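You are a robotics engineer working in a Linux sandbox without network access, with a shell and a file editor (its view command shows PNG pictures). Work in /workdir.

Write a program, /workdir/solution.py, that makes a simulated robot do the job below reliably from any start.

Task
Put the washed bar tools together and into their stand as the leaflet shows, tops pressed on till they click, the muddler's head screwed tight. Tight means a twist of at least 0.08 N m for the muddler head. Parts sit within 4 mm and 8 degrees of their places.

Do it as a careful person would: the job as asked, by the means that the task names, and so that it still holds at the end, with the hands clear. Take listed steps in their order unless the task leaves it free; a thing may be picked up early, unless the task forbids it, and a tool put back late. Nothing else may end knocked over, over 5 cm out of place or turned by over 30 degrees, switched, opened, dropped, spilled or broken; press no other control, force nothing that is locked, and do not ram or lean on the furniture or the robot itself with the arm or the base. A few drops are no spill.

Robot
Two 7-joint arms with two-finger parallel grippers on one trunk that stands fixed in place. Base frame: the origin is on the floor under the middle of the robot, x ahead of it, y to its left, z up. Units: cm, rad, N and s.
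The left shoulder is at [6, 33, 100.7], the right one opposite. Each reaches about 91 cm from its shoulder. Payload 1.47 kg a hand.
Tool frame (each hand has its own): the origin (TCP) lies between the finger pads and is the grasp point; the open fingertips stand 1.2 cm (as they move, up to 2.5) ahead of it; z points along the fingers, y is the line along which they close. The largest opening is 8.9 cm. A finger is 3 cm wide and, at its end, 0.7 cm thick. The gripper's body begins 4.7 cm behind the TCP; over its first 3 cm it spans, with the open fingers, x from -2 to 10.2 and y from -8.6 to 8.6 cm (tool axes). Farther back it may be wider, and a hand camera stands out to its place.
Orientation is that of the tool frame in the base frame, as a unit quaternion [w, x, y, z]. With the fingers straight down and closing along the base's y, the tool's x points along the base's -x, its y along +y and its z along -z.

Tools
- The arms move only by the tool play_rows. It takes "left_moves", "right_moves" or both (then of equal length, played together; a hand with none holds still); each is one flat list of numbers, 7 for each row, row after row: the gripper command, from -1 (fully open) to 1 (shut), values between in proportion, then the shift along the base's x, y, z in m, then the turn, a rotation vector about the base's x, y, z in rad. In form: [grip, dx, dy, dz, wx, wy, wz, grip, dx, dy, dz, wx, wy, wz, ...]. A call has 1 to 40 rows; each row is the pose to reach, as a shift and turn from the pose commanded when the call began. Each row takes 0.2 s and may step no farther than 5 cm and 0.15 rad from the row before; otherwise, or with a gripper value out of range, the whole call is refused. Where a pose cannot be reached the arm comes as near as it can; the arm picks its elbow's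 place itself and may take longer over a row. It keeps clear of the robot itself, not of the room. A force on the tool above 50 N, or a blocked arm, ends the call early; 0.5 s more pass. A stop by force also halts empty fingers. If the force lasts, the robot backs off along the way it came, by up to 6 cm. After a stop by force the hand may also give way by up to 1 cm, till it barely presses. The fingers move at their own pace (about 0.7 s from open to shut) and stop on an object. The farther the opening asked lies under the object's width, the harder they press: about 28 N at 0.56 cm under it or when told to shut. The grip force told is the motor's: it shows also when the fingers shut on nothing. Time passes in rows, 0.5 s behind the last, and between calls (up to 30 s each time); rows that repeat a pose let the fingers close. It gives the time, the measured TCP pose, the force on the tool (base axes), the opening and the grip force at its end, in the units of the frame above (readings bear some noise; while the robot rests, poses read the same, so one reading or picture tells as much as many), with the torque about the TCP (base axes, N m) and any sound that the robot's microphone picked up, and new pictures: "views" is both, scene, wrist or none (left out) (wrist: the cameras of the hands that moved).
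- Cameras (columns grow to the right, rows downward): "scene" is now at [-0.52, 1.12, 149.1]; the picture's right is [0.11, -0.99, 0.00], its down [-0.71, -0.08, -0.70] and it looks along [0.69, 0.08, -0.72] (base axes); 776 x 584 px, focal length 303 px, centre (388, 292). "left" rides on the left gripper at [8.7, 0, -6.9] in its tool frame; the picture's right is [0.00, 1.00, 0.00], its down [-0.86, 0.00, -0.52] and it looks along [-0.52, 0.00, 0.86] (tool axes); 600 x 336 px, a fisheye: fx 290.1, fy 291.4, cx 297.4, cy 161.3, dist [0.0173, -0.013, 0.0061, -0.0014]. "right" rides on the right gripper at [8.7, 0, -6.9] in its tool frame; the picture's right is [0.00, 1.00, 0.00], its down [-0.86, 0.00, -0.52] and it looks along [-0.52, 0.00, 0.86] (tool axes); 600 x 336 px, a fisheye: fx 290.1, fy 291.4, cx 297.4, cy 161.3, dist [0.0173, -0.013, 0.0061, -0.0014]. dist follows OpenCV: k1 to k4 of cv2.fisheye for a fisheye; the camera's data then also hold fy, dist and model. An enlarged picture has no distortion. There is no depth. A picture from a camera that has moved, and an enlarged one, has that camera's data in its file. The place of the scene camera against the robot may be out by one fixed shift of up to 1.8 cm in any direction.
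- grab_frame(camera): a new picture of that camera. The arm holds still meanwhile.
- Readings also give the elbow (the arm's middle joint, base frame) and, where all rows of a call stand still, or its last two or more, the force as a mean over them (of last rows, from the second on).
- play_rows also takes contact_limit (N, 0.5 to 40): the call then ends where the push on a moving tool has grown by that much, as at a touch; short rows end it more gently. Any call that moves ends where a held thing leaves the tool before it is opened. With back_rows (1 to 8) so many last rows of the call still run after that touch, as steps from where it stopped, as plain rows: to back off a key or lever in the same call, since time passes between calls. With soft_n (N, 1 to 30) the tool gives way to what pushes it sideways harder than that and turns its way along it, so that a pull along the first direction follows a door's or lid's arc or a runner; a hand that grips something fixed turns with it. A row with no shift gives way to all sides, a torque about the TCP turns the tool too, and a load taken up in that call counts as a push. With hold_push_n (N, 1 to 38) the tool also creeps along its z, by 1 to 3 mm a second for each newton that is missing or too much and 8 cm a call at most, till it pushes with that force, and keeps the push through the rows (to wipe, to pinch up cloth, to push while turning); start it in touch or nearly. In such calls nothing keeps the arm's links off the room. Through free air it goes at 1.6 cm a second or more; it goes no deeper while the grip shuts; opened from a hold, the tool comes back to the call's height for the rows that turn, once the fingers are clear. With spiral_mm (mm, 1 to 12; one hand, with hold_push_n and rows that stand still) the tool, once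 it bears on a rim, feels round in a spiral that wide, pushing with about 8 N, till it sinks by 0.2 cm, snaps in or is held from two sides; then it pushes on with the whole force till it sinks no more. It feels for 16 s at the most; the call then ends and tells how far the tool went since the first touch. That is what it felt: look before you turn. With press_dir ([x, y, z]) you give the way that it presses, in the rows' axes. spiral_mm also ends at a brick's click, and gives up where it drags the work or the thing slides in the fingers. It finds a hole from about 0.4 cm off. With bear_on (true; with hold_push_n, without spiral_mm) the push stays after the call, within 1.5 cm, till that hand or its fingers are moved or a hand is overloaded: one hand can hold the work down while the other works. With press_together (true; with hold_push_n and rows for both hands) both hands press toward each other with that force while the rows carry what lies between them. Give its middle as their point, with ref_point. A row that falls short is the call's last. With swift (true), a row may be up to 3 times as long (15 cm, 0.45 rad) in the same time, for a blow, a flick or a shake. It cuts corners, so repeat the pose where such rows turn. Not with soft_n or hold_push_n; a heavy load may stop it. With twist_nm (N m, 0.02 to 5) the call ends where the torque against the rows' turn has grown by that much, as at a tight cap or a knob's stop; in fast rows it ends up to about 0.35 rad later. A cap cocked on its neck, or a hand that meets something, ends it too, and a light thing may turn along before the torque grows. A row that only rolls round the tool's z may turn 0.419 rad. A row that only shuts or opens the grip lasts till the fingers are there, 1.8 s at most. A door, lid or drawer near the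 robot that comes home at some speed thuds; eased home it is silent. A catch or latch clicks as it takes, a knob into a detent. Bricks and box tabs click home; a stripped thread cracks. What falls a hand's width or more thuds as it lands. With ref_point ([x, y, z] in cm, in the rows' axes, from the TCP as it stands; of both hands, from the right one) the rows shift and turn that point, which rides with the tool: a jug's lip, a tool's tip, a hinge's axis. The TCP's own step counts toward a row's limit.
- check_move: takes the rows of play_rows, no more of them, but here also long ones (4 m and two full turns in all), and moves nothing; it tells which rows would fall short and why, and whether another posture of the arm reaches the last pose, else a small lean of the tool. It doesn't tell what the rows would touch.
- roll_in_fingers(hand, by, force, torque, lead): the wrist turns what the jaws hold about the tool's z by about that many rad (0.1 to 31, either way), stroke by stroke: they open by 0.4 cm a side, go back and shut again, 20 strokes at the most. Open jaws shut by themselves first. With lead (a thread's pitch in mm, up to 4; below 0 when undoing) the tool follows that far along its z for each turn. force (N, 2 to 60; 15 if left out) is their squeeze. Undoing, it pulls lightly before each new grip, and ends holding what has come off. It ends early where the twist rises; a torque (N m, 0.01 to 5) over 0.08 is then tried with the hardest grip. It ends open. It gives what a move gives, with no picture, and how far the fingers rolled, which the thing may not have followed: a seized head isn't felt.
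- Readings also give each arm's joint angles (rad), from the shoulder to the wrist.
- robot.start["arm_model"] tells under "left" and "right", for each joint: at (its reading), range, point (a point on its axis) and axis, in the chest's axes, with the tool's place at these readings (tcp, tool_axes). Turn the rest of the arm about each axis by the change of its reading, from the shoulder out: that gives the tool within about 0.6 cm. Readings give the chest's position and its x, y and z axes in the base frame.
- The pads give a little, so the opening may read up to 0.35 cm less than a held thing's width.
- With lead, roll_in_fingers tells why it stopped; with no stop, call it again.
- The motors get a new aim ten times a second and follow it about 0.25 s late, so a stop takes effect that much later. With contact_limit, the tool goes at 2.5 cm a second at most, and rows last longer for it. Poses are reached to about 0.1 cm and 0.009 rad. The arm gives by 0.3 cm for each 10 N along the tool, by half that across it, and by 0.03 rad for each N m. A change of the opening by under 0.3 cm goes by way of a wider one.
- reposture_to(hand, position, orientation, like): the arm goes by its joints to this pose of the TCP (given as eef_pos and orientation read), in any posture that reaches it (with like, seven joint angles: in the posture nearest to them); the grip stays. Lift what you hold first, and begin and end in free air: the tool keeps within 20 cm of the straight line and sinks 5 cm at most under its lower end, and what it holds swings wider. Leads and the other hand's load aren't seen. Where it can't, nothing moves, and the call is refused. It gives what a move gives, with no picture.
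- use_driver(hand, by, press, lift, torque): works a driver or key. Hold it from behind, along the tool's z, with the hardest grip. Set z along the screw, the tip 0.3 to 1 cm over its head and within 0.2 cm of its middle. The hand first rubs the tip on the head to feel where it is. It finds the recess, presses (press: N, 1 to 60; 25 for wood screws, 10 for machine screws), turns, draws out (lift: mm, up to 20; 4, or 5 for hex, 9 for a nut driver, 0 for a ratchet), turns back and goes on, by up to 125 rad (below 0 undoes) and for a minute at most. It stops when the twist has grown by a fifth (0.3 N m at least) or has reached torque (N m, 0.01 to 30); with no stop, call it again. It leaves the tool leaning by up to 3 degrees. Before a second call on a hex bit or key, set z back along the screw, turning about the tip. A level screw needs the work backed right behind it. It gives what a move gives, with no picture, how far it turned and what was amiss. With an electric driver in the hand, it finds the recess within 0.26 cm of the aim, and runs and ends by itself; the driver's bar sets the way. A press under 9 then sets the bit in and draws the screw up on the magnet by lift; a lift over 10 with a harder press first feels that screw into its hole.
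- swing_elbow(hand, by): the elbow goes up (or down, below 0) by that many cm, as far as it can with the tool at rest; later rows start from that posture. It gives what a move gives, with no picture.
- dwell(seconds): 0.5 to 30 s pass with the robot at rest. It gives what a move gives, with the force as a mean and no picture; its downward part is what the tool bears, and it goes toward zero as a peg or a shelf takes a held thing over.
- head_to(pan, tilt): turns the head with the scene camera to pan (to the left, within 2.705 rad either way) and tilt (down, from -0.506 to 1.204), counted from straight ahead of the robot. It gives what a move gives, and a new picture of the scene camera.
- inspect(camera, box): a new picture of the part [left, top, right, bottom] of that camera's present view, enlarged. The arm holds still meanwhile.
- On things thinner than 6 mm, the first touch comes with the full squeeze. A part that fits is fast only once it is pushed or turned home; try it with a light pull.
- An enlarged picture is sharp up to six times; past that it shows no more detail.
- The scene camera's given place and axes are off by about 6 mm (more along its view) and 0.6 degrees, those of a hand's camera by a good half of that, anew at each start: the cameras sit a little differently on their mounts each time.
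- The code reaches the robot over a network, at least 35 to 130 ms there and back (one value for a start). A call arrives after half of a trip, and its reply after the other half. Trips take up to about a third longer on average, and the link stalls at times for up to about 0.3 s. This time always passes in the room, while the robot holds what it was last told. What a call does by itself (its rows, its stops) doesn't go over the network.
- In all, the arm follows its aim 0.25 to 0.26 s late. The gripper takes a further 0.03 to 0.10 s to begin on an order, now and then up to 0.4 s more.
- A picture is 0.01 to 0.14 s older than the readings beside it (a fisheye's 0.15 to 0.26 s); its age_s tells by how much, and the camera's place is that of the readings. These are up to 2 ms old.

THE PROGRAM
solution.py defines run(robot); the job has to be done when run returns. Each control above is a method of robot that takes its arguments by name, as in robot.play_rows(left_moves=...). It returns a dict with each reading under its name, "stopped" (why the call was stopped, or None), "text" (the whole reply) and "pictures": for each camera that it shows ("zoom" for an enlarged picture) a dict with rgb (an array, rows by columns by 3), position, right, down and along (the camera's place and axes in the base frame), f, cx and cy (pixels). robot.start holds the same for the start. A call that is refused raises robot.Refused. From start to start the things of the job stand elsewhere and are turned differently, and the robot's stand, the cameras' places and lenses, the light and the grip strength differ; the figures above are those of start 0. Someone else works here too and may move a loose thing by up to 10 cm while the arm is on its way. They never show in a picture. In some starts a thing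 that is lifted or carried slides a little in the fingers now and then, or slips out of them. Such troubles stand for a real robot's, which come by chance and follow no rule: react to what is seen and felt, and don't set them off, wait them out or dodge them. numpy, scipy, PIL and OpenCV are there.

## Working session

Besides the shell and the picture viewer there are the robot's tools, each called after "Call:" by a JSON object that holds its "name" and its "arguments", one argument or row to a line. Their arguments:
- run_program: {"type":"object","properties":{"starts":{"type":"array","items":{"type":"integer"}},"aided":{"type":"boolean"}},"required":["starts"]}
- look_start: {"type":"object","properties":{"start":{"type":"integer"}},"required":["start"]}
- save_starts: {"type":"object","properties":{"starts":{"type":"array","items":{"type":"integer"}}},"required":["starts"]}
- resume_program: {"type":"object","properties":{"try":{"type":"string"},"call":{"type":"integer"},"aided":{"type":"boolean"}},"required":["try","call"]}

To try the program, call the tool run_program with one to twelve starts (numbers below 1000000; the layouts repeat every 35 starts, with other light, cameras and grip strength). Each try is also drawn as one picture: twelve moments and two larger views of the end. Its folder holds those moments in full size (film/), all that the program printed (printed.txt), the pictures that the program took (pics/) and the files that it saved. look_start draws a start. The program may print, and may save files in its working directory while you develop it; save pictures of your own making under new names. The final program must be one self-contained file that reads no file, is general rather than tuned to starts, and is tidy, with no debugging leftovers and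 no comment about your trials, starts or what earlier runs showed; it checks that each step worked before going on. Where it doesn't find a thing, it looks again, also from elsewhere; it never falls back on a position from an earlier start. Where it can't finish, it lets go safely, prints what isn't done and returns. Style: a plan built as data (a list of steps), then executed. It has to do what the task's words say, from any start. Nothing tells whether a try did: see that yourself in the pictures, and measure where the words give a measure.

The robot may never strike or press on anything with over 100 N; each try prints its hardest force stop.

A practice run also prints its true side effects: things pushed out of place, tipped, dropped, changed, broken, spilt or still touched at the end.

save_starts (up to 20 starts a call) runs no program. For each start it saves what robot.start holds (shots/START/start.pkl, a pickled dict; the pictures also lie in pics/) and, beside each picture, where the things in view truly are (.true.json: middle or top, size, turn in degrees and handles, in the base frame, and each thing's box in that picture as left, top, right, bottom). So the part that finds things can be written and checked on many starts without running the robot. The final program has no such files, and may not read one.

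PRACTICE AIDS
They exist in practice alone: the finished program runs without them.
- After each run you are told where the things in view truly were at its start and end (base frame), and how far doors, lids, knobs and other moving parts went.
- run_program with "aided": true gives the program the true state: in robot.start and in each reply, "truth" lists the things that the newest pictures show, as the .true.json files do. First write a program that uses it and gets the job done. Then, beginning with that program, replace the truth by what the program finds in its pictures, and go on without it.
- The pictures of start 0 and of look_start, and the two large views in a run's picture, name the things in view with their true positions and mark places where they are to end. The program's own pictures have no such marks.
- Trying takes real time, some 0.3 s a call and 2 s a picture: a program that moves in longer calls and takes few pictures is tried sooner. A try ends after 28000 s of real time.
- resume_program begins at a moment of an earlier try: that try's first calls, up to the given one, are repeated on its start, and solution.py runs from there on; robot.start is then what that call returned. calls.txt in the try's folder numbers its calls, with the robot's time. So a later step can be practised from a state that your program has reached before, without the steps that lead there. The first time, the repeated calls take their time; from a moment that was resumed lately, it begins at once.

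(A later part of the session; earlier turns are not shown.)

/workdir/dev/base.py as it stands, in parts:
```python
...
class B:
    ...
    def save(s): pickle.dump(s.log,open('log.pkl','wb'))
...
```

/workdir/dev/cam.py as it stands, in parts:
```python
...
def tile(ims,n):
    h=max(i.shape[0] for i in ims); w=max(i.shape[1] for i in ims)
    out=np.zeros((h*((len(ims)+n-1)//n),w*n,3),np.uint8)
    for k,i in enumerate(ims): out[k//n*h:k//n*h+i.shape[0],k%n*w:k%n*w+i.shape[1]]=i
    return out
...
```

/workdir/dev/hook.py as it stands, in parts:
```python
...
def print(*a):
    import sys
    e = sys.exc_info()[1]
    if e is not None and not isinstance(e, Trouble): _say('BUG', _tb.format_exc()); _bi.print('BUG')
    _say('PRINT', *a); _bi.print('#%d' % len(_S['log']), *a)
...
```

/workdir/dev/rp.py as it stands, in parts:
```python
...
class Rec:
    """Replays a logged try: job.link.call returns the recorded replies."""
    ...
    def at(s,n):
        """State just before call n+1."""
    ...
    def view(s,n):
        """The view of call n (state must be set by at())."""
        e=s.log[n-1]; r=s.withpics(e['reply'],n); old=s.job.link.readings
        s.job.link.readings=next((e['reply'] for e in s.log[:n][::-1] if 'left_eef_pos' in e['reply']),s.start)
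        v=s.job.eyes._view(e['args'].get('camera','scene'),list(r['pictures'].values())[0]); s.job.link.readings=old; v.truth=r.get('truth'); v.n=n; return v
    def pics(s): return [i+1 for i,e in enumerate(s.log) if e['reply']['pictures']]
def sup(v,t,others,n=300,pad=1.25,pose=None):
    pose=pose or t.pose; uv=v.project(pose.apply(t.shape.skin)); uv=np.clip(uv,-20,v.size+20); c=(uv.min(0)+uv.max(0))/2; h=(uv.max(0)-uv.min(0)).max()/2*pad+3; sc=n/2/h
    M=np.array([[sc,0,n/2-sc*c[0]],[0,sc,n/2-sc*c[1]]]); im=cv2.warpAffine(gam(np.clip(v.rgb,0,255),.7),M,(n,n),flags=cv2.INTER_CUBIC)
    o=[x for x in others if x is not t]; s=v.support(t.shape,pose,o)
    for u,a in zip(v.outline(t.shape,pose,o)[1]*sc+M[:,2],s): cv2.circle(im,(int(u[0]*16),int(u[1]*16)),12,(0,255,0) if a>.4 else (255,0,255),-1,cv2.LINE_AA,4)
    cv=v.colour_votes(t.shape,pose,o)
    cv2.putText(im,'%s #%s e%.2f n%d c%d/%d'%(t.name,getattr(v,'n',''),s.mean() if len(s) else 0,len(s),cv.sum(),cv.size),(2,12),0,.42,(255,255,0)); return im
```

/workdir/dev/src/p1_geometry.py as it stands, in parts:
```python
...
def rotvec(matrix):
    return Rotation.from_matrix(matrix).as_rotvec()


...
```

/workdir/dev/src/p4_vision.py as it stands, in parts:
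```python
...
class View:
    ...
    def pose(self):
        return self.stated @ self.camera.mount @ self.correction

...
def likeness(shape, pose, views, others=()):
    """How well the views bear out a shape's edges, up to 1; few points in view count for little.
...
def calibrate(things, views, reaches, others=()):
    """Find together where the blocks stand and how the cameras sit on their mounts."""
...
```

Call:
{"name": "run_program", "arguments": {
  "starts": [2,4,8,36,38,40,45,47,52,54],
  "aided": true
}}

```text
start 2: the program ran to its end; ended at 399 s after 252 calls; force stops 0; side effects: none; picture: runs/018_start2/film.png
truly, at the start (base frame, cm): brass shaker body middle [73.4, 35.6, 84.9], turned -123.0 degrees; bitters bottle middle [82.1, 39.9, 84.8], turned 151.0 degrees; wooden muddler handle middle [59.8, 23.3, 86.9], turned -79.0 degrees; large thimble measure middle [66.3, 26.2, 83.3], turned -35.0 degrees; small thimble measure middle [60.6, 29.3, 82.7], turned 26.0 degrees; brass stirrer middle [66.6, -15.1, 89.9], turned -93.0 degrees; brass stirrer middle [66.2, -22.1, 89.9], turned -93.0 degrees; cocktail pick middle [61.1, -14.9, 85.1], turned -93.0 degrees; cocktail pick middle [55.7, -14.6, 85.1], turned -93.0 degrees; cocktail pick middle [60.8, -21.9, 85.1], turned -93.0 degrees; cocktail pick middle [55.4, -21.6, 85.1], turned -93.0 degrees; julep strainer middle [72.4, -18.9, 87.6], turned -93.0 degrees; lemon reamer middle [61.2, -30.2, 86.3], turned -103.0 degrees; brass strainer top middle [50.3, 39.2, 82.5], turned -56.0 degrees; brass shaker cap middle [50.8, 16.9, 81.0], turned -110.0 degrees; muddler head middle [50.9, 10.3, 81.3], turned -42.0 degrees
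truly, at the end (base frame, cm): brass shaker body middle [69.5, 14.0, 85.7], turned -145.0 degrees; bitters bottle middle [82.1, 39.9, 84.8], turned 151.0 degrees; wooden muddler handle middle [59.8, 23.3, 86.9], turned -79.0 degrees; large thimble measure middle [66.3, 26.2, 83.3], turned -35.0 degrees; small thimble measure middle [60.6, 29.3, 82.7], turned 26.0 degrees; brass stirrer middle [66.6, -15.1, 89.9], turned -93.0 degrees; brass stirrer middle [66.2, -22.1, 89.9], turned -93.0 degrees; cocktail pick middle [61.1, -14.9, 85.1], turned -93.0 degrees; cocktail pick middle [55.7, -14.6, 85.1], turned -93.0 degrees; cocktail pick middle [60.8, -21.9, 85.1], turned -93.0 degrees; cocktail pick middle [55.4, -21.6, 85.1], turned -93.0 degrees; julep strainer middle [72.4, -18.9, 87.6], turned -93.0 degrees; lemon reamer middle [61.2, -30.2, 86.3], turned -103.0 degrees; brass strainer top middle [69.5, 14.0, 92.3], turned -76.0 degrees; brass shaker cap middle [50.8, 16.9, 81.0], turned -110.0 degrees; muddler head middle [50.9, 10.3, 81.3], turned -42.0 degrees
#67 the body left the fingers
#252 all done

start 4: the program ran to its end; ended at 404 s after 211 calls; force stops 0; side effects: none; picture: runs/018_start4/film.png
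truly, at the start (base frame, cm): brass shaker body middle [74.5, 14.0, 84.9], turned -12.0 degrees; bitters bottle middle [90.0, 25.0, 84.8], turned -139.0 degrees; wooden muddler handle middle [58.9, 11.2, 86.9], turned -94.0 degrees; large thimble measure middle [58.3, -7.9, 83.3], turned -138.0 degrees; small thimble measure middle [66.0, 26.9, 82.7], turned -75.0 degrees; brass stirrer middle [69.9, -26.4, 89.9], turned -91.0 degrees; brass stirrer middle [69.8, -33.4, 89.9], turned -91.0 degrees; cocktail pick middle [64.4, -26.4, 85.1], turned -91.0 degrees; cocktail pick middle [59.0, -26.3, 85.1], turned -91.0 degrees; cocktail pick middle [64.3, -33.4, 85.1], turned -91.0 degrees; cocktail pick middle [58.9, -33.3, 85.1], turned -91.0 degrees; julep strainer middle [75.8, -30.0, 87.6], turned -91.0 degrees; lemon reamer middle [66.6, -40.7, 86.3], turned 100.0 degrees; brass strainer top middle [60.4, 18.7, 82.5], turned -60.0 degrees; brass shaker cap middle [56.7, 6.4, 81.0], turned 94.0 degrees; muddler head middle [55.0, 29.3, 81.3], turned 160.0 degrees
truly, at the end (base frame, cm): brass shaker body middle [74.6, 4.1, 85.7], turned -20.0 degrees; bitters bottle middle [90.0, 25.0, 84.8], turned -139.0 degrees; wooden muddler handle middle [58.9, 11.2, 86.9], turned -94.0 degrees; large thimble measure middle [58.3, -7.9, 83.3], turned -138.0 degrees; small thimble measure middle [66.0, 26.9, 82.7], turned -75.0 degrees; brass stirrer middle [69.9, -26.4, 89.9], turned -91.0 degrees; brass stirrer middle [69.8, -33.4, 89.9], turned -91.0 degrees; cocktail pick middle [64.4, -26.4, 85.1], turned -91.0 degrees; cocktail pick middle [59.0, -26.3, 85.1], turned -91.0 degrees; cocktail pick middle [64.3, -33.4, 85.1], turned -91.0 degrees; cocktail pick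 middle [58.9, -33.3, 85.1], turned -91.0 degrees; julep strainer middle [75.8, -30.0, 87.6], turned -91.0 degrees; lemon reamer middle [66.6, -40.7, 86.3], turned 100.0 degrees; brass strainer top middle [75.1, 3.2, 92.4], turned -58.0 degrees; brass shaker cap middle [56.7, 6.4, 81.0], turned 94.0 degrees; muddler head middle [55.0, 29.3, 81.3], turned 160.0 degrees
#105 the top left the fingers
#175 no grip on the top keeps clear of the other things
#187 no grip on the top keeps clear of the other things
#199 no grip on the top keeps clear of the other things
#211 not done: press_on top

start 8: the program ran to its end; ended at 500 s after 272 calls; force stops 0; side effects: none; picture: runs/018_start8/film.png
truly, at the start (base frame, cm): brass shaker body middle [65.1, 25.1, 84.9], turned 87.0 degrees; bitters bottle middle [63.3, 17.2, 84.8], turned -158.0 degrees; wooden muddler handle middle [46.4, 7.4, 86.9], turned -125.0 degrees; large thimble measure middle [53.3, 21.2, 83.3], turned -135.0 degrees; small thimble measure middle [53.9, -35.4, 82.7], turned -137.0 degrees; brass stirrer middle [60.6, -21.0, 89.9], turned -95.0 degrees; brass stirrer middle [60.1, -27.9, 89.9], turned -95.0 degrees; cocktail pick middle [55.2, -20.6, 85.1], turned -95.0 degrees; cocktail pick middle [49.8, -20.2, 85.1], turned -95.0 degrees; cocktail pick middle [54.6, -27.6, 85.1], turned -95.0 degrees; cocktail pick middle [49.2, -27.1, 85.1], turned -95.0 degrees; julep strainer middle [66.3, -24.9, 87.6], turned -95.0 degrees; lemon reamer middle [44.9, -11.4, 86.3], turned -26.0 degrees; brass strainer top middle [54.1, 30.4, 82.5], turned -106.0 degrees; brass shaker cap middle [45.7, 30.9, 81.0], turned -48.0 degrees; muddler head middle [62.5, 35.5,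 81.3], turned -67.0 degrees
truly, at the end (base frame, cm): brass shaker body middle [64.5, 9.0, 85.7], turned 73.0 degrees; bitters bottle middle [63.3, 17.2, 84.8], turned -158.0 degrees; wooden muddler handle middle [46.4, 7.4, 86.9], turned -125.0 degrees; large thimble measure middle [53.3, 21.2, 83.3], turned -135.0 degrees; small thimble measure middle [53.9, -35.4, 82.7], turned -137.0 degrees; brass stirrer middle [60.6, -21.0, 89.9], turned -95.0 degrees; brass stirrer middle [60.1, -27.9, 89.9], turned -95.0 degrees; cocktail pick middle [55.2, -20.6, 85.1], turned -95.0 degrees; cocktail pick middle [49.8, -20.2, 85.1], turned -95.0 degrees; cocktail pick middle [54.6, -27.6, 85.1], turned -95.0 degrees; cocktail pick middle [49.2, -27.1, 85.1], turned -95.0 degrees; julep strainer middle [66.3, -24.9, 87.6], turned -95.0 degrees; lemon reamer middle [44.9, -11.4, 86.3], turned -26.0 degrees; brass strainer top middle [64.5, 9.0, 92.3], turned -60.0 degrees; brass shaker cap middle [64.5, 9.0, 94.5], turned -156.0 degrees; muddler head middle [62.5, 35.5, 81.3], turned -67.0 degrees
#87 no longer in place: red syrup
#107 the top left the fingers
#214 the cap left the fingers
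#272 all done

start 36: the program ran to its end; ended at 490 s after 260 calls; force stops 0; side effects: none; picture: runs/018_start36/film.png
truly, at the start (base frame, cm): brass shaker body middle [69.1, 34.4, 84.9], turned 173.0 degrees; bitters bottle middle [49.5, 30.7, 84.8], turned 89.0 degrees; wooden muddler handle middle [65.3, 22.2, 86.9], turned -55.0 degrees; large thimble measure middle [44.3, 1.1, 83.3], turned 146.0 degrees; small thimble measure middle [67.8, -28.0, 82.7], turned -16.0 degrees; brass stirrer middle [60.5, -14.0, 89.9], turned -92.0 degrees; brass stirrer middle [60.2, -21.0, 89.9], turned -92.0 degrees; cocktail pick middle [55.0, -13.8, 85.1], turned -92.0 degrees; cocktail pick middle [49.6, -13.6, 85.1], turned -92.0 degrees; cocktail pick middle [54.7, -20.8, 85.1], turned -92.0 degrees; cocktail pick middle [49.3, -20.6, 85.1], turned -92.0 degrees; julep strainer middle [66.3, -17.7, 87.6], turned -92.0 degrees; lemon reamer middle [49.4, -28.0, 86.3], turned -127.0 degrees; brass strainer top middle [58.5, 30.3, 82.5], turned -130.0 degrees; brass shaker cap middle [46.5, 13.2, 81.0], turned 132.0 degrees; muddler head middle [53.7, 38.7, 81.3], turned -145.0 degrees
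truly, at the end (base frame, cm): brass shaker body middle [64.6, 14.0, 85.7], turned -145.0 degrees; bitters bottle middle [49.5, 30.7, 84.8], turned 89.0 degrees; wooden muddler handle middle [65.3, 22.2, 86.9], turned -55.0 degrees; large thimble measure middle [44.3, 1.1, 83.3], turned 146.0 degrees; small thimble measure middle [67.8, -28.0, 82.7], turned -16.0 degrees; brass stirrer middle [60.5, -14.0, 89.9], turned -92.0 degrees; brass stirrer middle [60.2, -21.0, 89.9], turned -92.0 degrees; cocktail pick middle [55.0, -13.8, 85.1], turned -92.0 degrees; cocktail pick middle [49.6, -13.6, 85.1], turned -92.0 degrees; cocktail pick middle [54.7, -20.8, 85.1], turned -92.0 degrees; cocktail pick middle [49.3, -20.6, 85.1], turned -92.0 degrees; julep strainer middle [66.3, -17.7, 87.6], turned -92.0 degrees; lemon reamer middle [49.4, -28.0, 86.3], turned -127.0 degrees; brass strainer top middle [64.6, 14.0, 92.3], turned -133.0 degrees; brass shaker cap middle [46.5, 13.2, 81.0], turned 132.0 degrees; muddler head middle [53.7, 38.7, 81.3], turned -145.0 degrees
#66 the body left the fingers
#200 the top left the fingers
#260 all done

start 38: the program ran to its end; ended at 397 s after 216 calls; force stops 0; side effects: none; picture: runs/018_start38/film.png
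truly, at the start (base frame, cm): brass shaker body middle [61.2, 23.9, 84.9], turned 145.0 degrees; bitters bottle middle [65.2, 13.3, 84.8], turned -75.0 degrees; wooden muddler handle middle [54.8, 13.0, 86.9], turned -105.0 degrees; large thimble measure middle [44.9, 11.8, 83.3], turned 70.0 degrees; small thimble measure middle [49.8, -5.0, 82.7], turned 102.0 degrees; brass stirrer middle [62.2, -24.0, 89.9], turned -90.0 degrees; brass stirrer middle [62.2, -31.0, 89.9], turned -90.0 degrees; cocktail pick middle [56.7, -24.1, 85.1], turned -90.0 degrees; cocktail pick middle [51.3, -24.1, 85.1], turned -90.0 degrees; cocktail pick middle [56.7, -31.1, 85.1], turned -90.0 degrees; cocktail pick middle [51.3, -31.1, 85.1], turned -90.0 degrees; julep strainer middle [68.2, -27.5, 87.6], turned -90.0 degrees; lemon reamer middle [62.8, -40.2, 86.3], turned -178.0 degrees; brass strainer top middle [49.7, 25.2, 82.5], turned 167.0 degrees; brass shaker cap middle [49.4, -16.6, 81.0], turned 82.0 degrees; muddler head middle [47.9, 0.8, 81.3], turned -107.0 degrees
truly, at the end (base frame, cm): brass shaker body middle [64.6, 4.0, 85.7], turned 128.0 degrees; bitters bottle middle [65.2, 13.3, 84.8], turned -75.0 degrees; wooden muddler handle middle [54.8, 13.0, 86.9], turned -105.0 degrees; large thimble measure middle [44.9, 11.8, 83.3], turned 70.0 degrees; small thimble measure middle [49.8, -5.0, 82.7], turned 102.0 degrees; brass stirrer middle [62.2, -24.0, 89.9], turned -90.0 degrees; brass stirrer middle [62.2, -31.0, 89.9], turned -90.0 degrees; cocktail pick middle [56.7, -24.1, 85.1], turned -90.0 degrees; cocktail pick middle [51.3, -24.1, 85.1], turned -90.0 degrees; cocktail pick middle [56.7, -31.1, 85.1], turned -90.0 degrees; cocktail pick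 middle [51.3, -31.1, 85.1], turned -90.0 degrees; julep strainer middle [68.2, -27.5, 87.6], turned -90.0 degrees; lemon reamer middle [62.8, -40.2, 86.3], turned -178.0 degrees; brass strainer top middle [64.6, 4.0, 92.3], turned 150.0 degrees; brass shaker cap middle [64.6, 4.0, 94.5], turned 115.0 degrees; muddler head middle [47.9, 0.8, 81.3], turned -107.0 degrees
#97 the top left the fingers
#159 the cap left the fingers
#216 all done

start 40: the program ran to its end; ended at 304 s after 170 calls; force stops 0; side effects: none; picture: runs/018_start40/film.png
truly, at the start (base frame, cm): brass shaker body middle [74.2, 25.9, 84.9], turned -58.0 degrees; bitters bottle middle [55.0, 17.2, 84.8], turned 73.0 degrees; wooden muddler handle middle [56.3, 23.3, 86.9], turned -110.0 degrees; large thimble measure middle [54.4, 1.2, 83.3], turned 88.0 degrees; small thimble measure middle [55.4, -8.3, 82.7], turned 10.0 degrees; brass stirrer middle [72.2, -14.0, 89.9], turned -90.0 degrees; brass stirrer middle [72.2, -21.0, 89.9], turned -90.0 degrees; cocktail pick middle [66.7, -14.1, 85.1], turned -90.0 degrees; cocktail pick middle [61.3, -14.1, 85.1], turned -90.0 degrees; cocktail pick middle [66.7, -21.1, 85.1], turned -90.0 degrees; cocktail pick middle [61.3, -21.1, 85.1], turned -90.0 degrees; julep strainer middle [78.2, -17.5, 87.6], turned -90.0 degrees; lemon reamer middle [55.9, -29.2, 86.3], turned -28.0 degrees; brass strainer top middle [59.8, 33.7, 82.5], turned -106.0 degrees; brass shaker cap middle [85.4, 43.2, 81.0], turned 102.0 degrees; muddler head middle [56.2, 7.8, 81.3], turned 135.0 degrees
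truly, at the end (base frame, cm): brass shaker body middle [74.6, 14.0, 85.7], turned -59.0 degrees; bitters bottle middle [55.0, 17.2, 84.8], turned 73.0 degrees; wooden muddler handle middle [56.3, 23.3, 86.9], turned -110.0 degrees; large thimble measure middle [54.4, 1.2, 83.3], turned 88.0 degrees; small thimble measure middle [55.4, -8.3, 82.7], turned 10.0 degrees; brass stirrer middle [72.2, -14.0, 89.9], turned -90.0 degrees; brass stirrer middle [72.2, -21.0, 89.9], turned -90.0 degrees; cocktail pick middle [66.7, -14.1, 85.1], turned -90.0 degrees; cocktail pick middle [61.3, -14.1, 85.1], turned -90.0 degrees; cocktail pick middle [66.7, -21.1, 85.1], turned -90.0 degrees; cocktail pick middle [61.3, -21.1, 85.1], turned -90.0 degrees; julep strainer middle [78.2, -17.5, 87.6], turned -90.0 degrees; lemon reamer middle [55.9, -29.2, 86.3], turned -28.0 degrees; brass strainer top middle [74.6, 14.0, 92.3], turned -119.0 degrees; brass shaker cap middle [85.4, 43.2, 81.0], turned 102.0 degrees; muddler head middle [56.2, 7.8, 81.3], turned 135.0 degrees
#69 the body left the fingers
#92 the body is not where it was
#170 all done

start 45: the program ran to its end; ended at 460 s after 241 calls; force stops 0; side effects: none; picture: runs/018_start45/film.png
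truly, at the start (base frame, cm): brass shaker body middle [73.7, 31.8, 84.9], turned -89.0 degrees; bitters bottle middle [72.2, 24.7, 84.8], turned -87.0 degrees; wooden muddler handle middle [62.9, 21.9, 86.9], turned -71.0 degrees; large thimble measure middle [63.8, -29.8, 83.3], turned -3.0 degrees; small thimble measure middle [55.6, -5.8, 82.7], turned -137.0 degrees; brass stirrer middle [72.2, -14.0, 89.9], turned -90.0 degrees; brass stirrer middle [72.2, -21.0, 89.9], turned -90.0 degrees; cocktail pick middle [66.7, -14.1, 85.1], turned -90.0 degrees; cocktail pick middle [61.3, -14.1, 85.1], turned -90.0 degrees; cocktail pick middle [66.7, -21.1, 85.1], turned -90.0 degrees; cocktail pick middle [61.3, -21.1, 85.1], turned -90.0 degrees; julep strainer middle [78.2, -17.5, 87.6], turned -90.0 degrees; lemon reamer middle [56.5, -27.8, 86.3], turned -118.0 degrees; brass strainer top middle [56.1, 24.4, 82.5], turned 89.0 degrees; brass shaker cap middle [59.5, 0.6, 81.0], turned -106.0 degrees; muddler head middle [55.0, 10.2, 81.3], turned -61.0 degrees
truly, at the end (base frame, cm): brass shaker body middle [74.5, 14.0, 85.7], turned -42.0 degrees; bitters bottle middle [72.2, 24.7, 84.8], turned -87.0 degrees; wooden muddler handle middle [62.9, 21.9, 86.9], turned -71.0 degrees; large thimble measure middle [63.8, -29.8, 83.3], turned -3.0 degrees; small thimble measure middle [55.6, -5.8, 82.7], turned -137.0 degrees; brass stirrer middle [72.2, -14.0, 89.9], turned -90.0 degrees; brass stirrer middle [72.2, -21.0, 89.9], turned -90.0 degrees; cocktail pick middle [66.7, -14.1, 85.1], turned -90.0 degrees; cocktail pick middle [61.3, -14.1, 85.1], turned -90.0 degrees; cocktail pick middle [66.7, -21.1, 85.1], turned -90.0 degrees; cocktail pick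 middle [61.3, -21.1, 85.1], turned -90.0 degrees; julep strainer middle [78.2, -17.5, 87.6], turned -90.0 degrees; lemon reamer middle [56.5, -27.8, 86.3], turned -118.0 degrees; brass strainer top middle [74.5, 14.0, 92.3], turned 126.0 degrees; brass shaker cap middle [74.5, 14.0, 94.5], turned 32.0 degrees; muddler head middle [55.0, 10.2, 81.3], turned -61.0 degrees
#88 no longer in place: red syrup
#107 the top left the fingers
#169 the cap left the fingers
#192 the cap is the other way round
#241 all done

start 47: the program ran to its end; ended at 1484 s after 842 calls; force stops 0; side effects: none; picture: runs/018_start47/film.png
truly, at the start (base frame, cm): brass shaker body middle [73.6, 29.0, 84.9], turned -29.0 degrees; bitters bottle middle [74.6, 38.9, 84.8], turned 79.0 degrees; wooden muddler handle middle [65.2, 20.9, 86.9], turned -81.0 degrees; large thimble measure middle [59.2, 9.7, 83.3], turned 4.0 degrees; small thimble measure middle [59.7, -4.5, 82.7], turned 58.0 degrees; brass stirrer middle [70.7, -17.1, 89.9], turned -94.0 degrees; brass stirrer middle [70.3, -24.1, 89.9], turned -94.0 degrees; cocktail pick middle [65.3, -16.8, 85.1], turned -94.0 degrees; cocktail pick middle [59.9, -16.5, 85.1], turned -94.0 degrees; cocktail pick middle [64.8, -23.8, 85.1], turned -94.0 degrees; cocktail pick middle [59.4, -23.4, 85.1], turned -94.0 degrees; julep strainer middle [76.5, -20.9, 87.6], turned -94.0 degrees; lemon reamer middle [55.2, 1.5, 86.3], turned -158.0 degrees; brass strainer top middle [63.5, 28.8, 82.5], turned -79.0 degrees; brass shaker cap middle [55.8, 22.3, 81.0], turned -85.0 degrees; muddler head middle [73.1, 21.5, 81.3], turned 172.0 degrees
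truly, at the end (base frame, cm): brass shaker body middle [56.6, 35.1, 84.9], turned -133.0 degrees; bitters bottle middle [74.3, 40.8, 84.8], turned 81.0 degrees; wooden muddler handle middle [65.2, 20.9, 86.9], turned -81.0 degrees; large thimble measure middle [59.2, 9.7, 83.3], turned 4.0 degrees; small thimble measure middle [59.7, -4.5, 82.7], turned 58.0 degrees; brass stirrer middle [70.7, -17.1, 89.9], turned -94.0 degrees; brass stirrer middle [70.3, -24.1, 89.9], turned -94.0 degrees; cocktail pick middle [65.3, -16.8, 85.1], turned -94.0 degrees; cocktail pick middle [59.9, -16.5, 85.1], turned -94.0 degrees; cocktail pick middle [64.8, -23.8, 85.1], turned -94.0 degrees; cocktail pick middle [59.4, -23.4, 85.1], turned -94.0 degrees; julep strainer middle [76.5, -20.9, 87.6], turned -94.0 degrees; lemon reamer middle [55.2, 1.5, 86.3], turned -158.0 degrees; brass strainer top middle [72.8, 28.3, 82.5], turned -76.0 degrees; brass shaker cap middle [55.8, 22.3, 81.0], turned -85.0 degrees; muddler head middle [72.4, 19.3, 81.3], turned 159.0 degrees
#55 no longer in place: red syrup, stand
#85 no longer in place: body, top, bottle, reamer, small thimble
#102 no grip on the body: the fingers closed to 0.02 cm where it is 5.66 cm wide
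#123 no longer in place: handle, large thimble
#153 no longer in place: body, cap
#171 no grip on the body: the fingers closed to 0.0 cm where it is 5.66 cm wide
#214 the body left the fingers
#233 no longer in place: carafe
#287 no longer in place: body, green syrup
#304 no grip on the body: the fingers closed to 0.02 cm where it is 5.66 cm wide
#444 the body does not go in
#461 the body is not where it was
#479 no longer in place: body
#496 no grip on the body: the fingers closed to 0.02 cm where it is 5.66 cm wide
#638 the body does not go in
#662 no longer in place: body
#679 no grip on the body: the fingers closed to 0.0 cm where it is 5.66 cm wide
#812 the body does not go in
#842 not done: put body, press_on top

start 52: the program ran to its end; ended at 312 s after 187 calls; force stops 0; side effects: none; picture: runs/018_start52/film.png
truly, at the start (base frame, cm): brass shaker body middle [70.5, 21.7, 84.9], turned -98.0 degrees; bitters bottle middle [58.5, 11.4, 84.8], turned -102.0 degrees; wooden muddler handle middle [52.5, 12.2, 86.9], turned -111.0 degrees; large thimble measure middle [48.8, 6.8, 83.3], turned -20.0 degrees; small thimble measure middle [42.7, -14.1, 82.7], turned -174.0 degrees; brass stirrer middle [57.2, -29.0, 89.9], turned -90.0 degrees; brass stirrer middle [57.2, -36.0, 89.9], turned -90.0 degrees; cocktail pick middle [51.7, -29.1, 85.1], turned -90.0 degrees; cocktail pick middle [46.3, -29.1, 85.1], turned -90.0 degrees; cocktail pick middle [51.7, -36.1, 85.1], turned -90.0 degrees; cocktail pick middle [46.3, -36.1, 85.1], turned -90.0 degrees; julep strainer middle [63.2, -32.5, 87.6], turned -90.0 degrees; lemon reamer middle [58.7, -43.0, 86.3], turned 9.0 degrees; brass strainer top middle [44.9, 16.0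, 82.5], turned -50.0 degrees; brass shaker cap middle [42.9, 6.6, 81.0], turned -96.0 degrees; muddler head middle [43.3, -20.4, 81.3], turned -102.0 degrees
truly, at the end (base frame, cm): brass shaker body middle [59.5, -0.9, 85.8], turned -121.0 degrees; bitters bottle middle [58.7, 11.4, 84.8], turned -102.0 degrees; wooden muddler handle middle [52.5, 12.2, 86.9], turned -111.0 degrees; large thimble measure middle [48.8, 6.9, 83.3], turned -19.0 degrees; small thimble measure middle [42.7, -14.1, 82.7], turned -174.0 degrees; brass stirrer middle [57.2, -29.0, 89.9], turned -90.0 degrees; brass stirrer middle [57.2, -36.0, 89.9], turned -90.0 degrees; cocktail pick middle [51.7, -29.1, 85.1], turned -90.0 degrees; cocktail pick middle [46.3, -29.1, 85.1], turned -90.0 degrees; cocktail pick middle [51.7, -36.1, 85.1], turned -90.0 degrees; cocktail pick middle [46.3, -36.1, 85.1], turned -90.0 degrees; julep strainer middle [63.2, -32.5, 87.6], turned -90.0 degrees; lemon reamer middle [58.7, -43.0, 86.3], turned 9.0 degrees; brass strainer top middle [52.9, 7.8, 82.3], turned 51.0 degrees; brass shaker cap middle [42.9, 6.6, 81.0], turned -96.0 degrees; muddler head middle [43.3, -20.4, 81.3], turned -102.0 degrees
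#136 the top left the fingers
#151 no grip on the top keeps clear of the other things
#163 no grip on the top keeps clear of the other things
#175 no grip on the top keeps clear of the other things
#187 not done: press_on top

start 54: the program ran to its end; ended at 637 s after 347 calls; force stops 0; side effects: none; picture: runs/018_start54/film.png
truly, at the start (base frame, cm): brass shaker body middle [71.5, 39.3, 84.9], turned 83.0 degrees; bitters bottle middle [71.4, 23.0, 84.8], turned -162.0 degrees; wooden muddler handle middle [60.6, 27.5, 86.9], turned -108.0 degrees; large thimble measure middle [50.7, -1.9, 83.3], turned -91.0 degrees; small thimble measure middle [54.3, 9.3, 82.7], turned -67.0 degrees; brass stirrer middle [65.2, -14.7, 89.9], turned -89.0 degrees; brass stirrer middle [65.3, -21.7, 89.9], turned -89.0 degrees; cocktail pick middle [59.7, -14.9, 85.1], turned -89.0 degrees; cocktail pick middle [54.3, -15.0, 85.1], turned -89.0 degrees; cocktail pick middle [59.9, -21.9, 85.1], turned -89.0 degrees; cocktail pick middle [54.5, -22.0, 85.1], turned -89.0 degrees; julep strainer middle [71.3, -18.1, 87.6], turned -89.0 degrees; lemon reamer middle [78.8, -24.5, 86.3], turned -112.0 degrees; brass strainer top middle [61.2, 35.7, 82.5], turned -25.0 degrees; brass shaker cap middle [53.8, 39.2, 81.0], turned 172.0 degrees; muddler head middle [61.9, 22.3, 81.3], turned -4.0 degrees
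truly, at the end (base frame, cm): brass shaker body middle [69.6, 13.8, 85.7], turned 48.0 degrees; bitters bottle middle [61.2, 35.9, 84.8], turned -150.0 degrees; wooden muddler handle middle [51.1, 31.8, 86.9], turned 131.0 degrees; large thimble measure middle [50.7, -1.9, 83.3], turned -91.0 degrees; small thimble measure middle [54.3, 9.3, 82.7], turned -67.0 degrees; brass stirrer middle [65.2, -14.7, 89.9], turned -89.0 degrees; brass stirrer middle [65.3, -21.7, 89.9], turned -89.0 degrees; cocktail pick middle [59.7, -14.9, 85.1], turned -89.0 degrees; cocktail pick middle [54.3, -15.0, 85.1], turned -89.0 degrees; cocktail pick middle [59.9, -21.9, 85.1], turned -89.0 degrees; cocktail pick middle [54.5, -22.0, 85.1], turned -89.0 degrees; julep strainer middle [71.3, -18.1, 87.6], turned -89.0 degrees; lemon reamer middle [78.8, -24.5, 86.3], turned -112.0 degrees; brass strainer top middle [69.6, 13.8, 92.3], turned -167.0 degrees; brass shaker cap middle [53.8, 39.2, 81.0], turned 172.0 degrees; muddler head middle [55.3, 21.8, 81.3], turned 10.0 degrees
#66 the body left the fingers
#102 the body is not where it was
#154 the top left the fingers
#347 all done
```

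```bash
cd /workdir; cut -c1-200 runs/018_start47/trace.txt | head -50; grep -h "stand \[" runs/015_start12/trace.txt | head -2
```

```text
#0 t0 CASE 7 ('body', 'top') {'body': 1}
#51 t65 identify ['cap', 'small thimble', 'stirrer 1', 'stirrer 2', 'julep', 'pourer', 'pick 1', 'pick 2', 'pick 3', 'pick 4'] (156s)
#51 t65 survey 
      stand [75.47 6.66 84.00] tilt 0.0 yaw 0
      rack [80.79 -21.11 83.80] tilt 0.0 yaw -4
      body [73.64 28.81 80.00] tilt 0.0 yaw 0
      top [63.42 28.61 80.00] tilt 0.0 yaw 0
      cap None
      bottle [74.57 38.75 80.00] tilt 0.0 yaw 0
      handle [65.19 20.79 80.00] tilt 0.0 yaw 0
      head [73.02 21.45 80.00] tilt 0.0 yaw 0
      reamer [55.25 1.54 80.00] tilt 0.0 yaw 0
      large thimble [59.27 9.57 80.00] tilt 0.0 yaw 0
      small thimble None
      stirrer 1 None
      stirrer 2 None
      julep None
      pourer None
      pick 1 None
      pick 2 None
      pick 3 None
      pick 4 None
      red syrup [70.52 45.01 80.00] tilt 0.0 yaw 0
      green syrup [61.70 47.30 80.00] tilt 0.0 yaw 0
      carafe [95.29 21.84 80.00] tilt 0.0 yaw 0
      kettle [102.36 -3.81 80.00] tilt 0.0 yaw 0
      cup 1 [67.41 -49.01 80.00] tilt 0.0 yaw 0
      cup 2 [85.74 -44.88 80.00] tilt 0.0 yaw 0 (322s)
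#51 t65 ===== put body
#51 t65 transfer body left p30 h-4 r1.6 o7.5 -> left p30 h-15 r1.6 o7.5 (0s)
#55 t101 PRINT no longer in place: red syrup, stand
#59 t107 identify ['head'] (15s)
#70 t141 fit_fallen head at [54.5 13.  82.5] views 3: [60.02 9.52 85.35] tilt 35.8 yaw -16 score 0.45 (9s)
#81 t166 fit_fallen head at [73.  21.5 82.5] views 3: [72.98 21.39 82.60] tilt 180.0 yaw 0 score 0.64 (8s)
#81 t166 hunt head [72.98 21.39 82.60] tilt 180.0 yaw 0 TRUE d[-0.12 -0.11  0.  ] yaw 262.0 {'tilt': 0} (98s)
#81 t166 ===== put body
#81 t166 transfer body left p30 h-3 r1.6 o7.5 -> left p30 h-15 r1.6 o7.5 (0s)
#85 t179 PRINT no longer in place: body, top, bottle, reamer, small thimble
#89 t185 identify [('body', '[77.85 28.82 80.00] tilt 0.0 yaw 0', np.True_), ('top', '[67.72 28.66 80.00] tilt 0.0 yaw 0', np.True_), ('bottle', '[78.93 38.74 80.00] tilt 0.0 yaw 0', np.True_), ('ream
#89 t185 ===== put body
#89 t185 transfer body left p30 h-3 r1.6 o7.5 -> left p30 h-15 r1.6 o7.5 (0s)
#97 t205 confirm body [77.87 28.84 80.00] tilt 0.0 yaw 0 score 0.49 TRUE d[ 4.27 -0.16  0.  ] yaw 61.0 {'tilt': 0} stand [75.47  6.66] (6s)
#102 t211 PRINT no grip on the body: the fingers closed to 0.02 cm where it is 5.66 cm wide
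#119 t238 fit_fallen body at [79.3 30.2 82.5] views 3: [72.11 28.95 80.00] tilt 0.0 yaw 0 score 0.69 (8s)
#119 t238 hunt body [72.11 28.95 80.00] tilt 0.0 yaw 0 TRUE d[-0.09 -0.15  0.  ] yaw 58.0 {'tilt': 0} (37s)
#119 t238 ===== put body
#119 t238 transfer body left p30 h-34 r1.6 o7.5 -> left p30 h-15 r1.6 o7.5 (0s)
#123 t252 PRINT no longer in place: handle, large thimble
#127 t258 identify [('body', '[76.53 29.04 80.00] tilt 0.0 yaw 0', np.False_), ('handle', '[69.51 20.76 80.00] tilt 0.0 yaw 0', np.True_), ('head', 'None', np.False_), ('large thimble', '[63.41 9.58 8
#138 t282 fit_fallen head at [75.3 25.6 82.5] views 3: [73.02 21.41 80.00] tilt 0.0 yaw 0 score 0.57 (11s)
      stand [71.19 6.81 84.00] tilt 0.0 yaw 0
#58 t108 confirm body [73.60 28.98 80.00] tilt 0.0 yaw 0 score 0.96 TRUE d[-0.   -0.02  0.  ] yaw 61.0 {'tilt': 0} stand [71.19  6.81] (4s)
```

View /workdir/runs/018_start47/film.png

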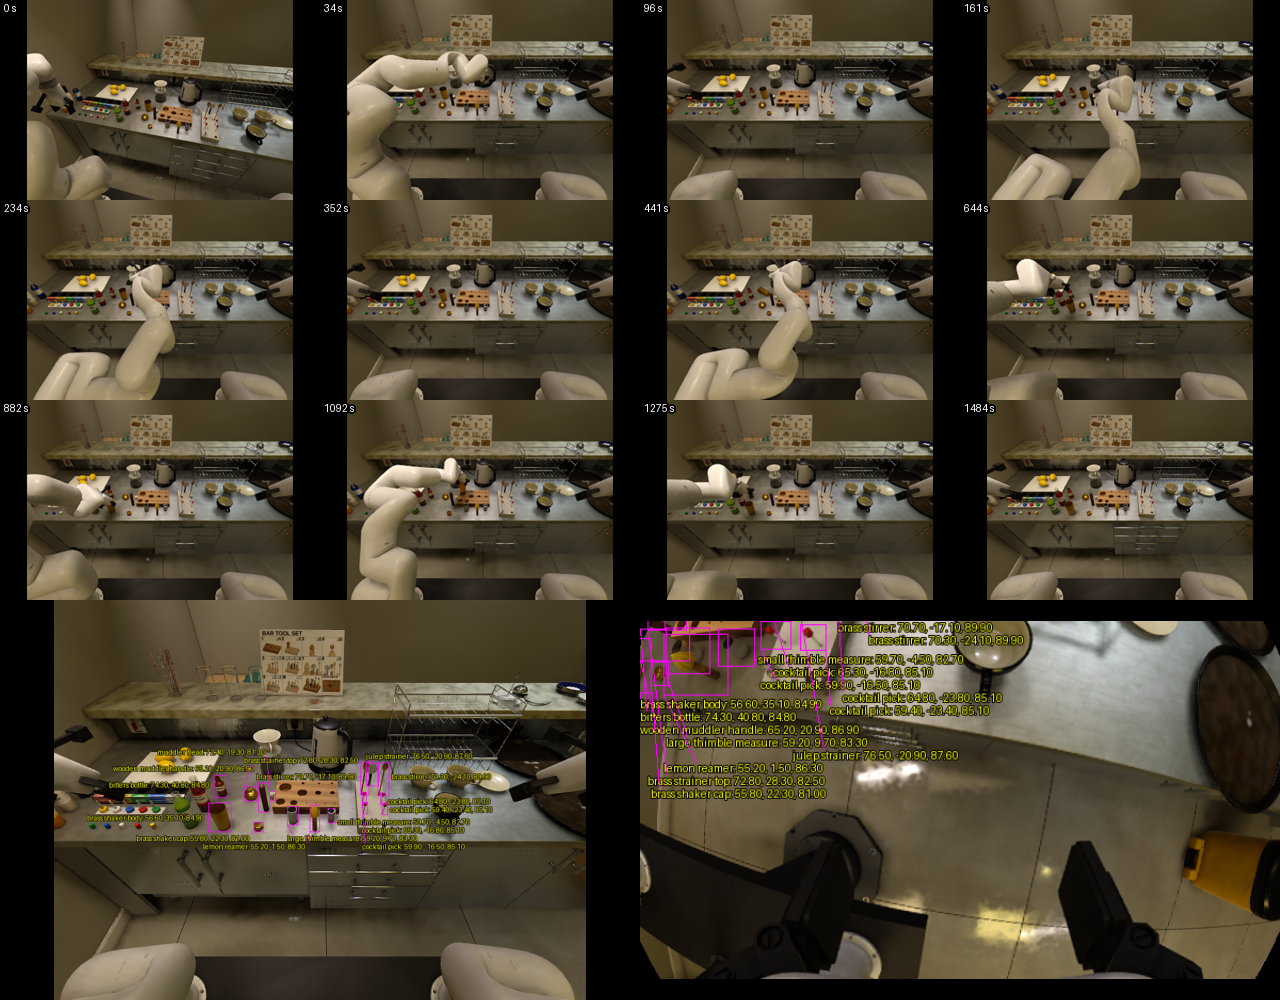

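```bash
cd /workdir/dev; export OMP_NUM_THREADS=1; cat > y5.py <<'EOF'
from rp import *
def setup(run):
    r=Rec(run); n=[i for i,e in enumerate(r.log) if e['name']=='head_to'][0]+1
    j=r.at(n); w=j.world
    P=[x for x in r.pics() if x<=51]; V=[r.view(x) for x in P]
    wide=V[0]; halves=V[1:3]; close=[v for v,x in zip(V,P) if r.log[x-1]['name']=='inspect' and v.camera.name!='scene'][:6]; above=[v for v,x in zip(V,P) if r.log[x-1]['name']=='grab_frame'][:8]
    return r,j,w,wide,halves,close,above
if __name__=='__main__':
    r,j,w,wide,halves,close,above=setup('018_start47'); st=w.stand
    print('first',st.pose.p,st.pose.yaw, likeness(st.shape,st.pose,[wide]))
    ims=[sup(v,st,[],n=400) for v in [wide]+halves+close[:1]]
    calibrate([st],close+halves,(2,.6,.25,.12,.06,.06)); print(st.pose.p,{k:(c.mount.p,rotvec(c.mount.R)) for k,c in j.eyes.cameras.items()})
    print([round(likeness(st.shape,st.pose,[v]),2) for v in close+halves])
    ims+=[sup(v,st,[],n=400) for v in halves+close]
    save(tile(ims,4))
EOF
python3 y5.py
```

```text
first [74.391  7.134 84.   ] 0.029697420315770273 0.7450339272585726
[75.466  6.656 84.   ] {'scene': (array([ 0.365, -1.209,  2.174]), array([-0.004,  0.   , -0.002])), 'left': (array([ 0.062,  0.032, -0.391]), array([0.002, 0.003, 0.003])), 'right': (array([-0.051,  0.096, -0.203]), array([0.   , 0.001, 0.001]))}
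[np.float64(0.11), np.float64(0.09), np.float64(0.11), np.float64(0.06), np.float64(0.06), np.float64(0.09), np.float64(0.95), np.float64(0.94)]
```

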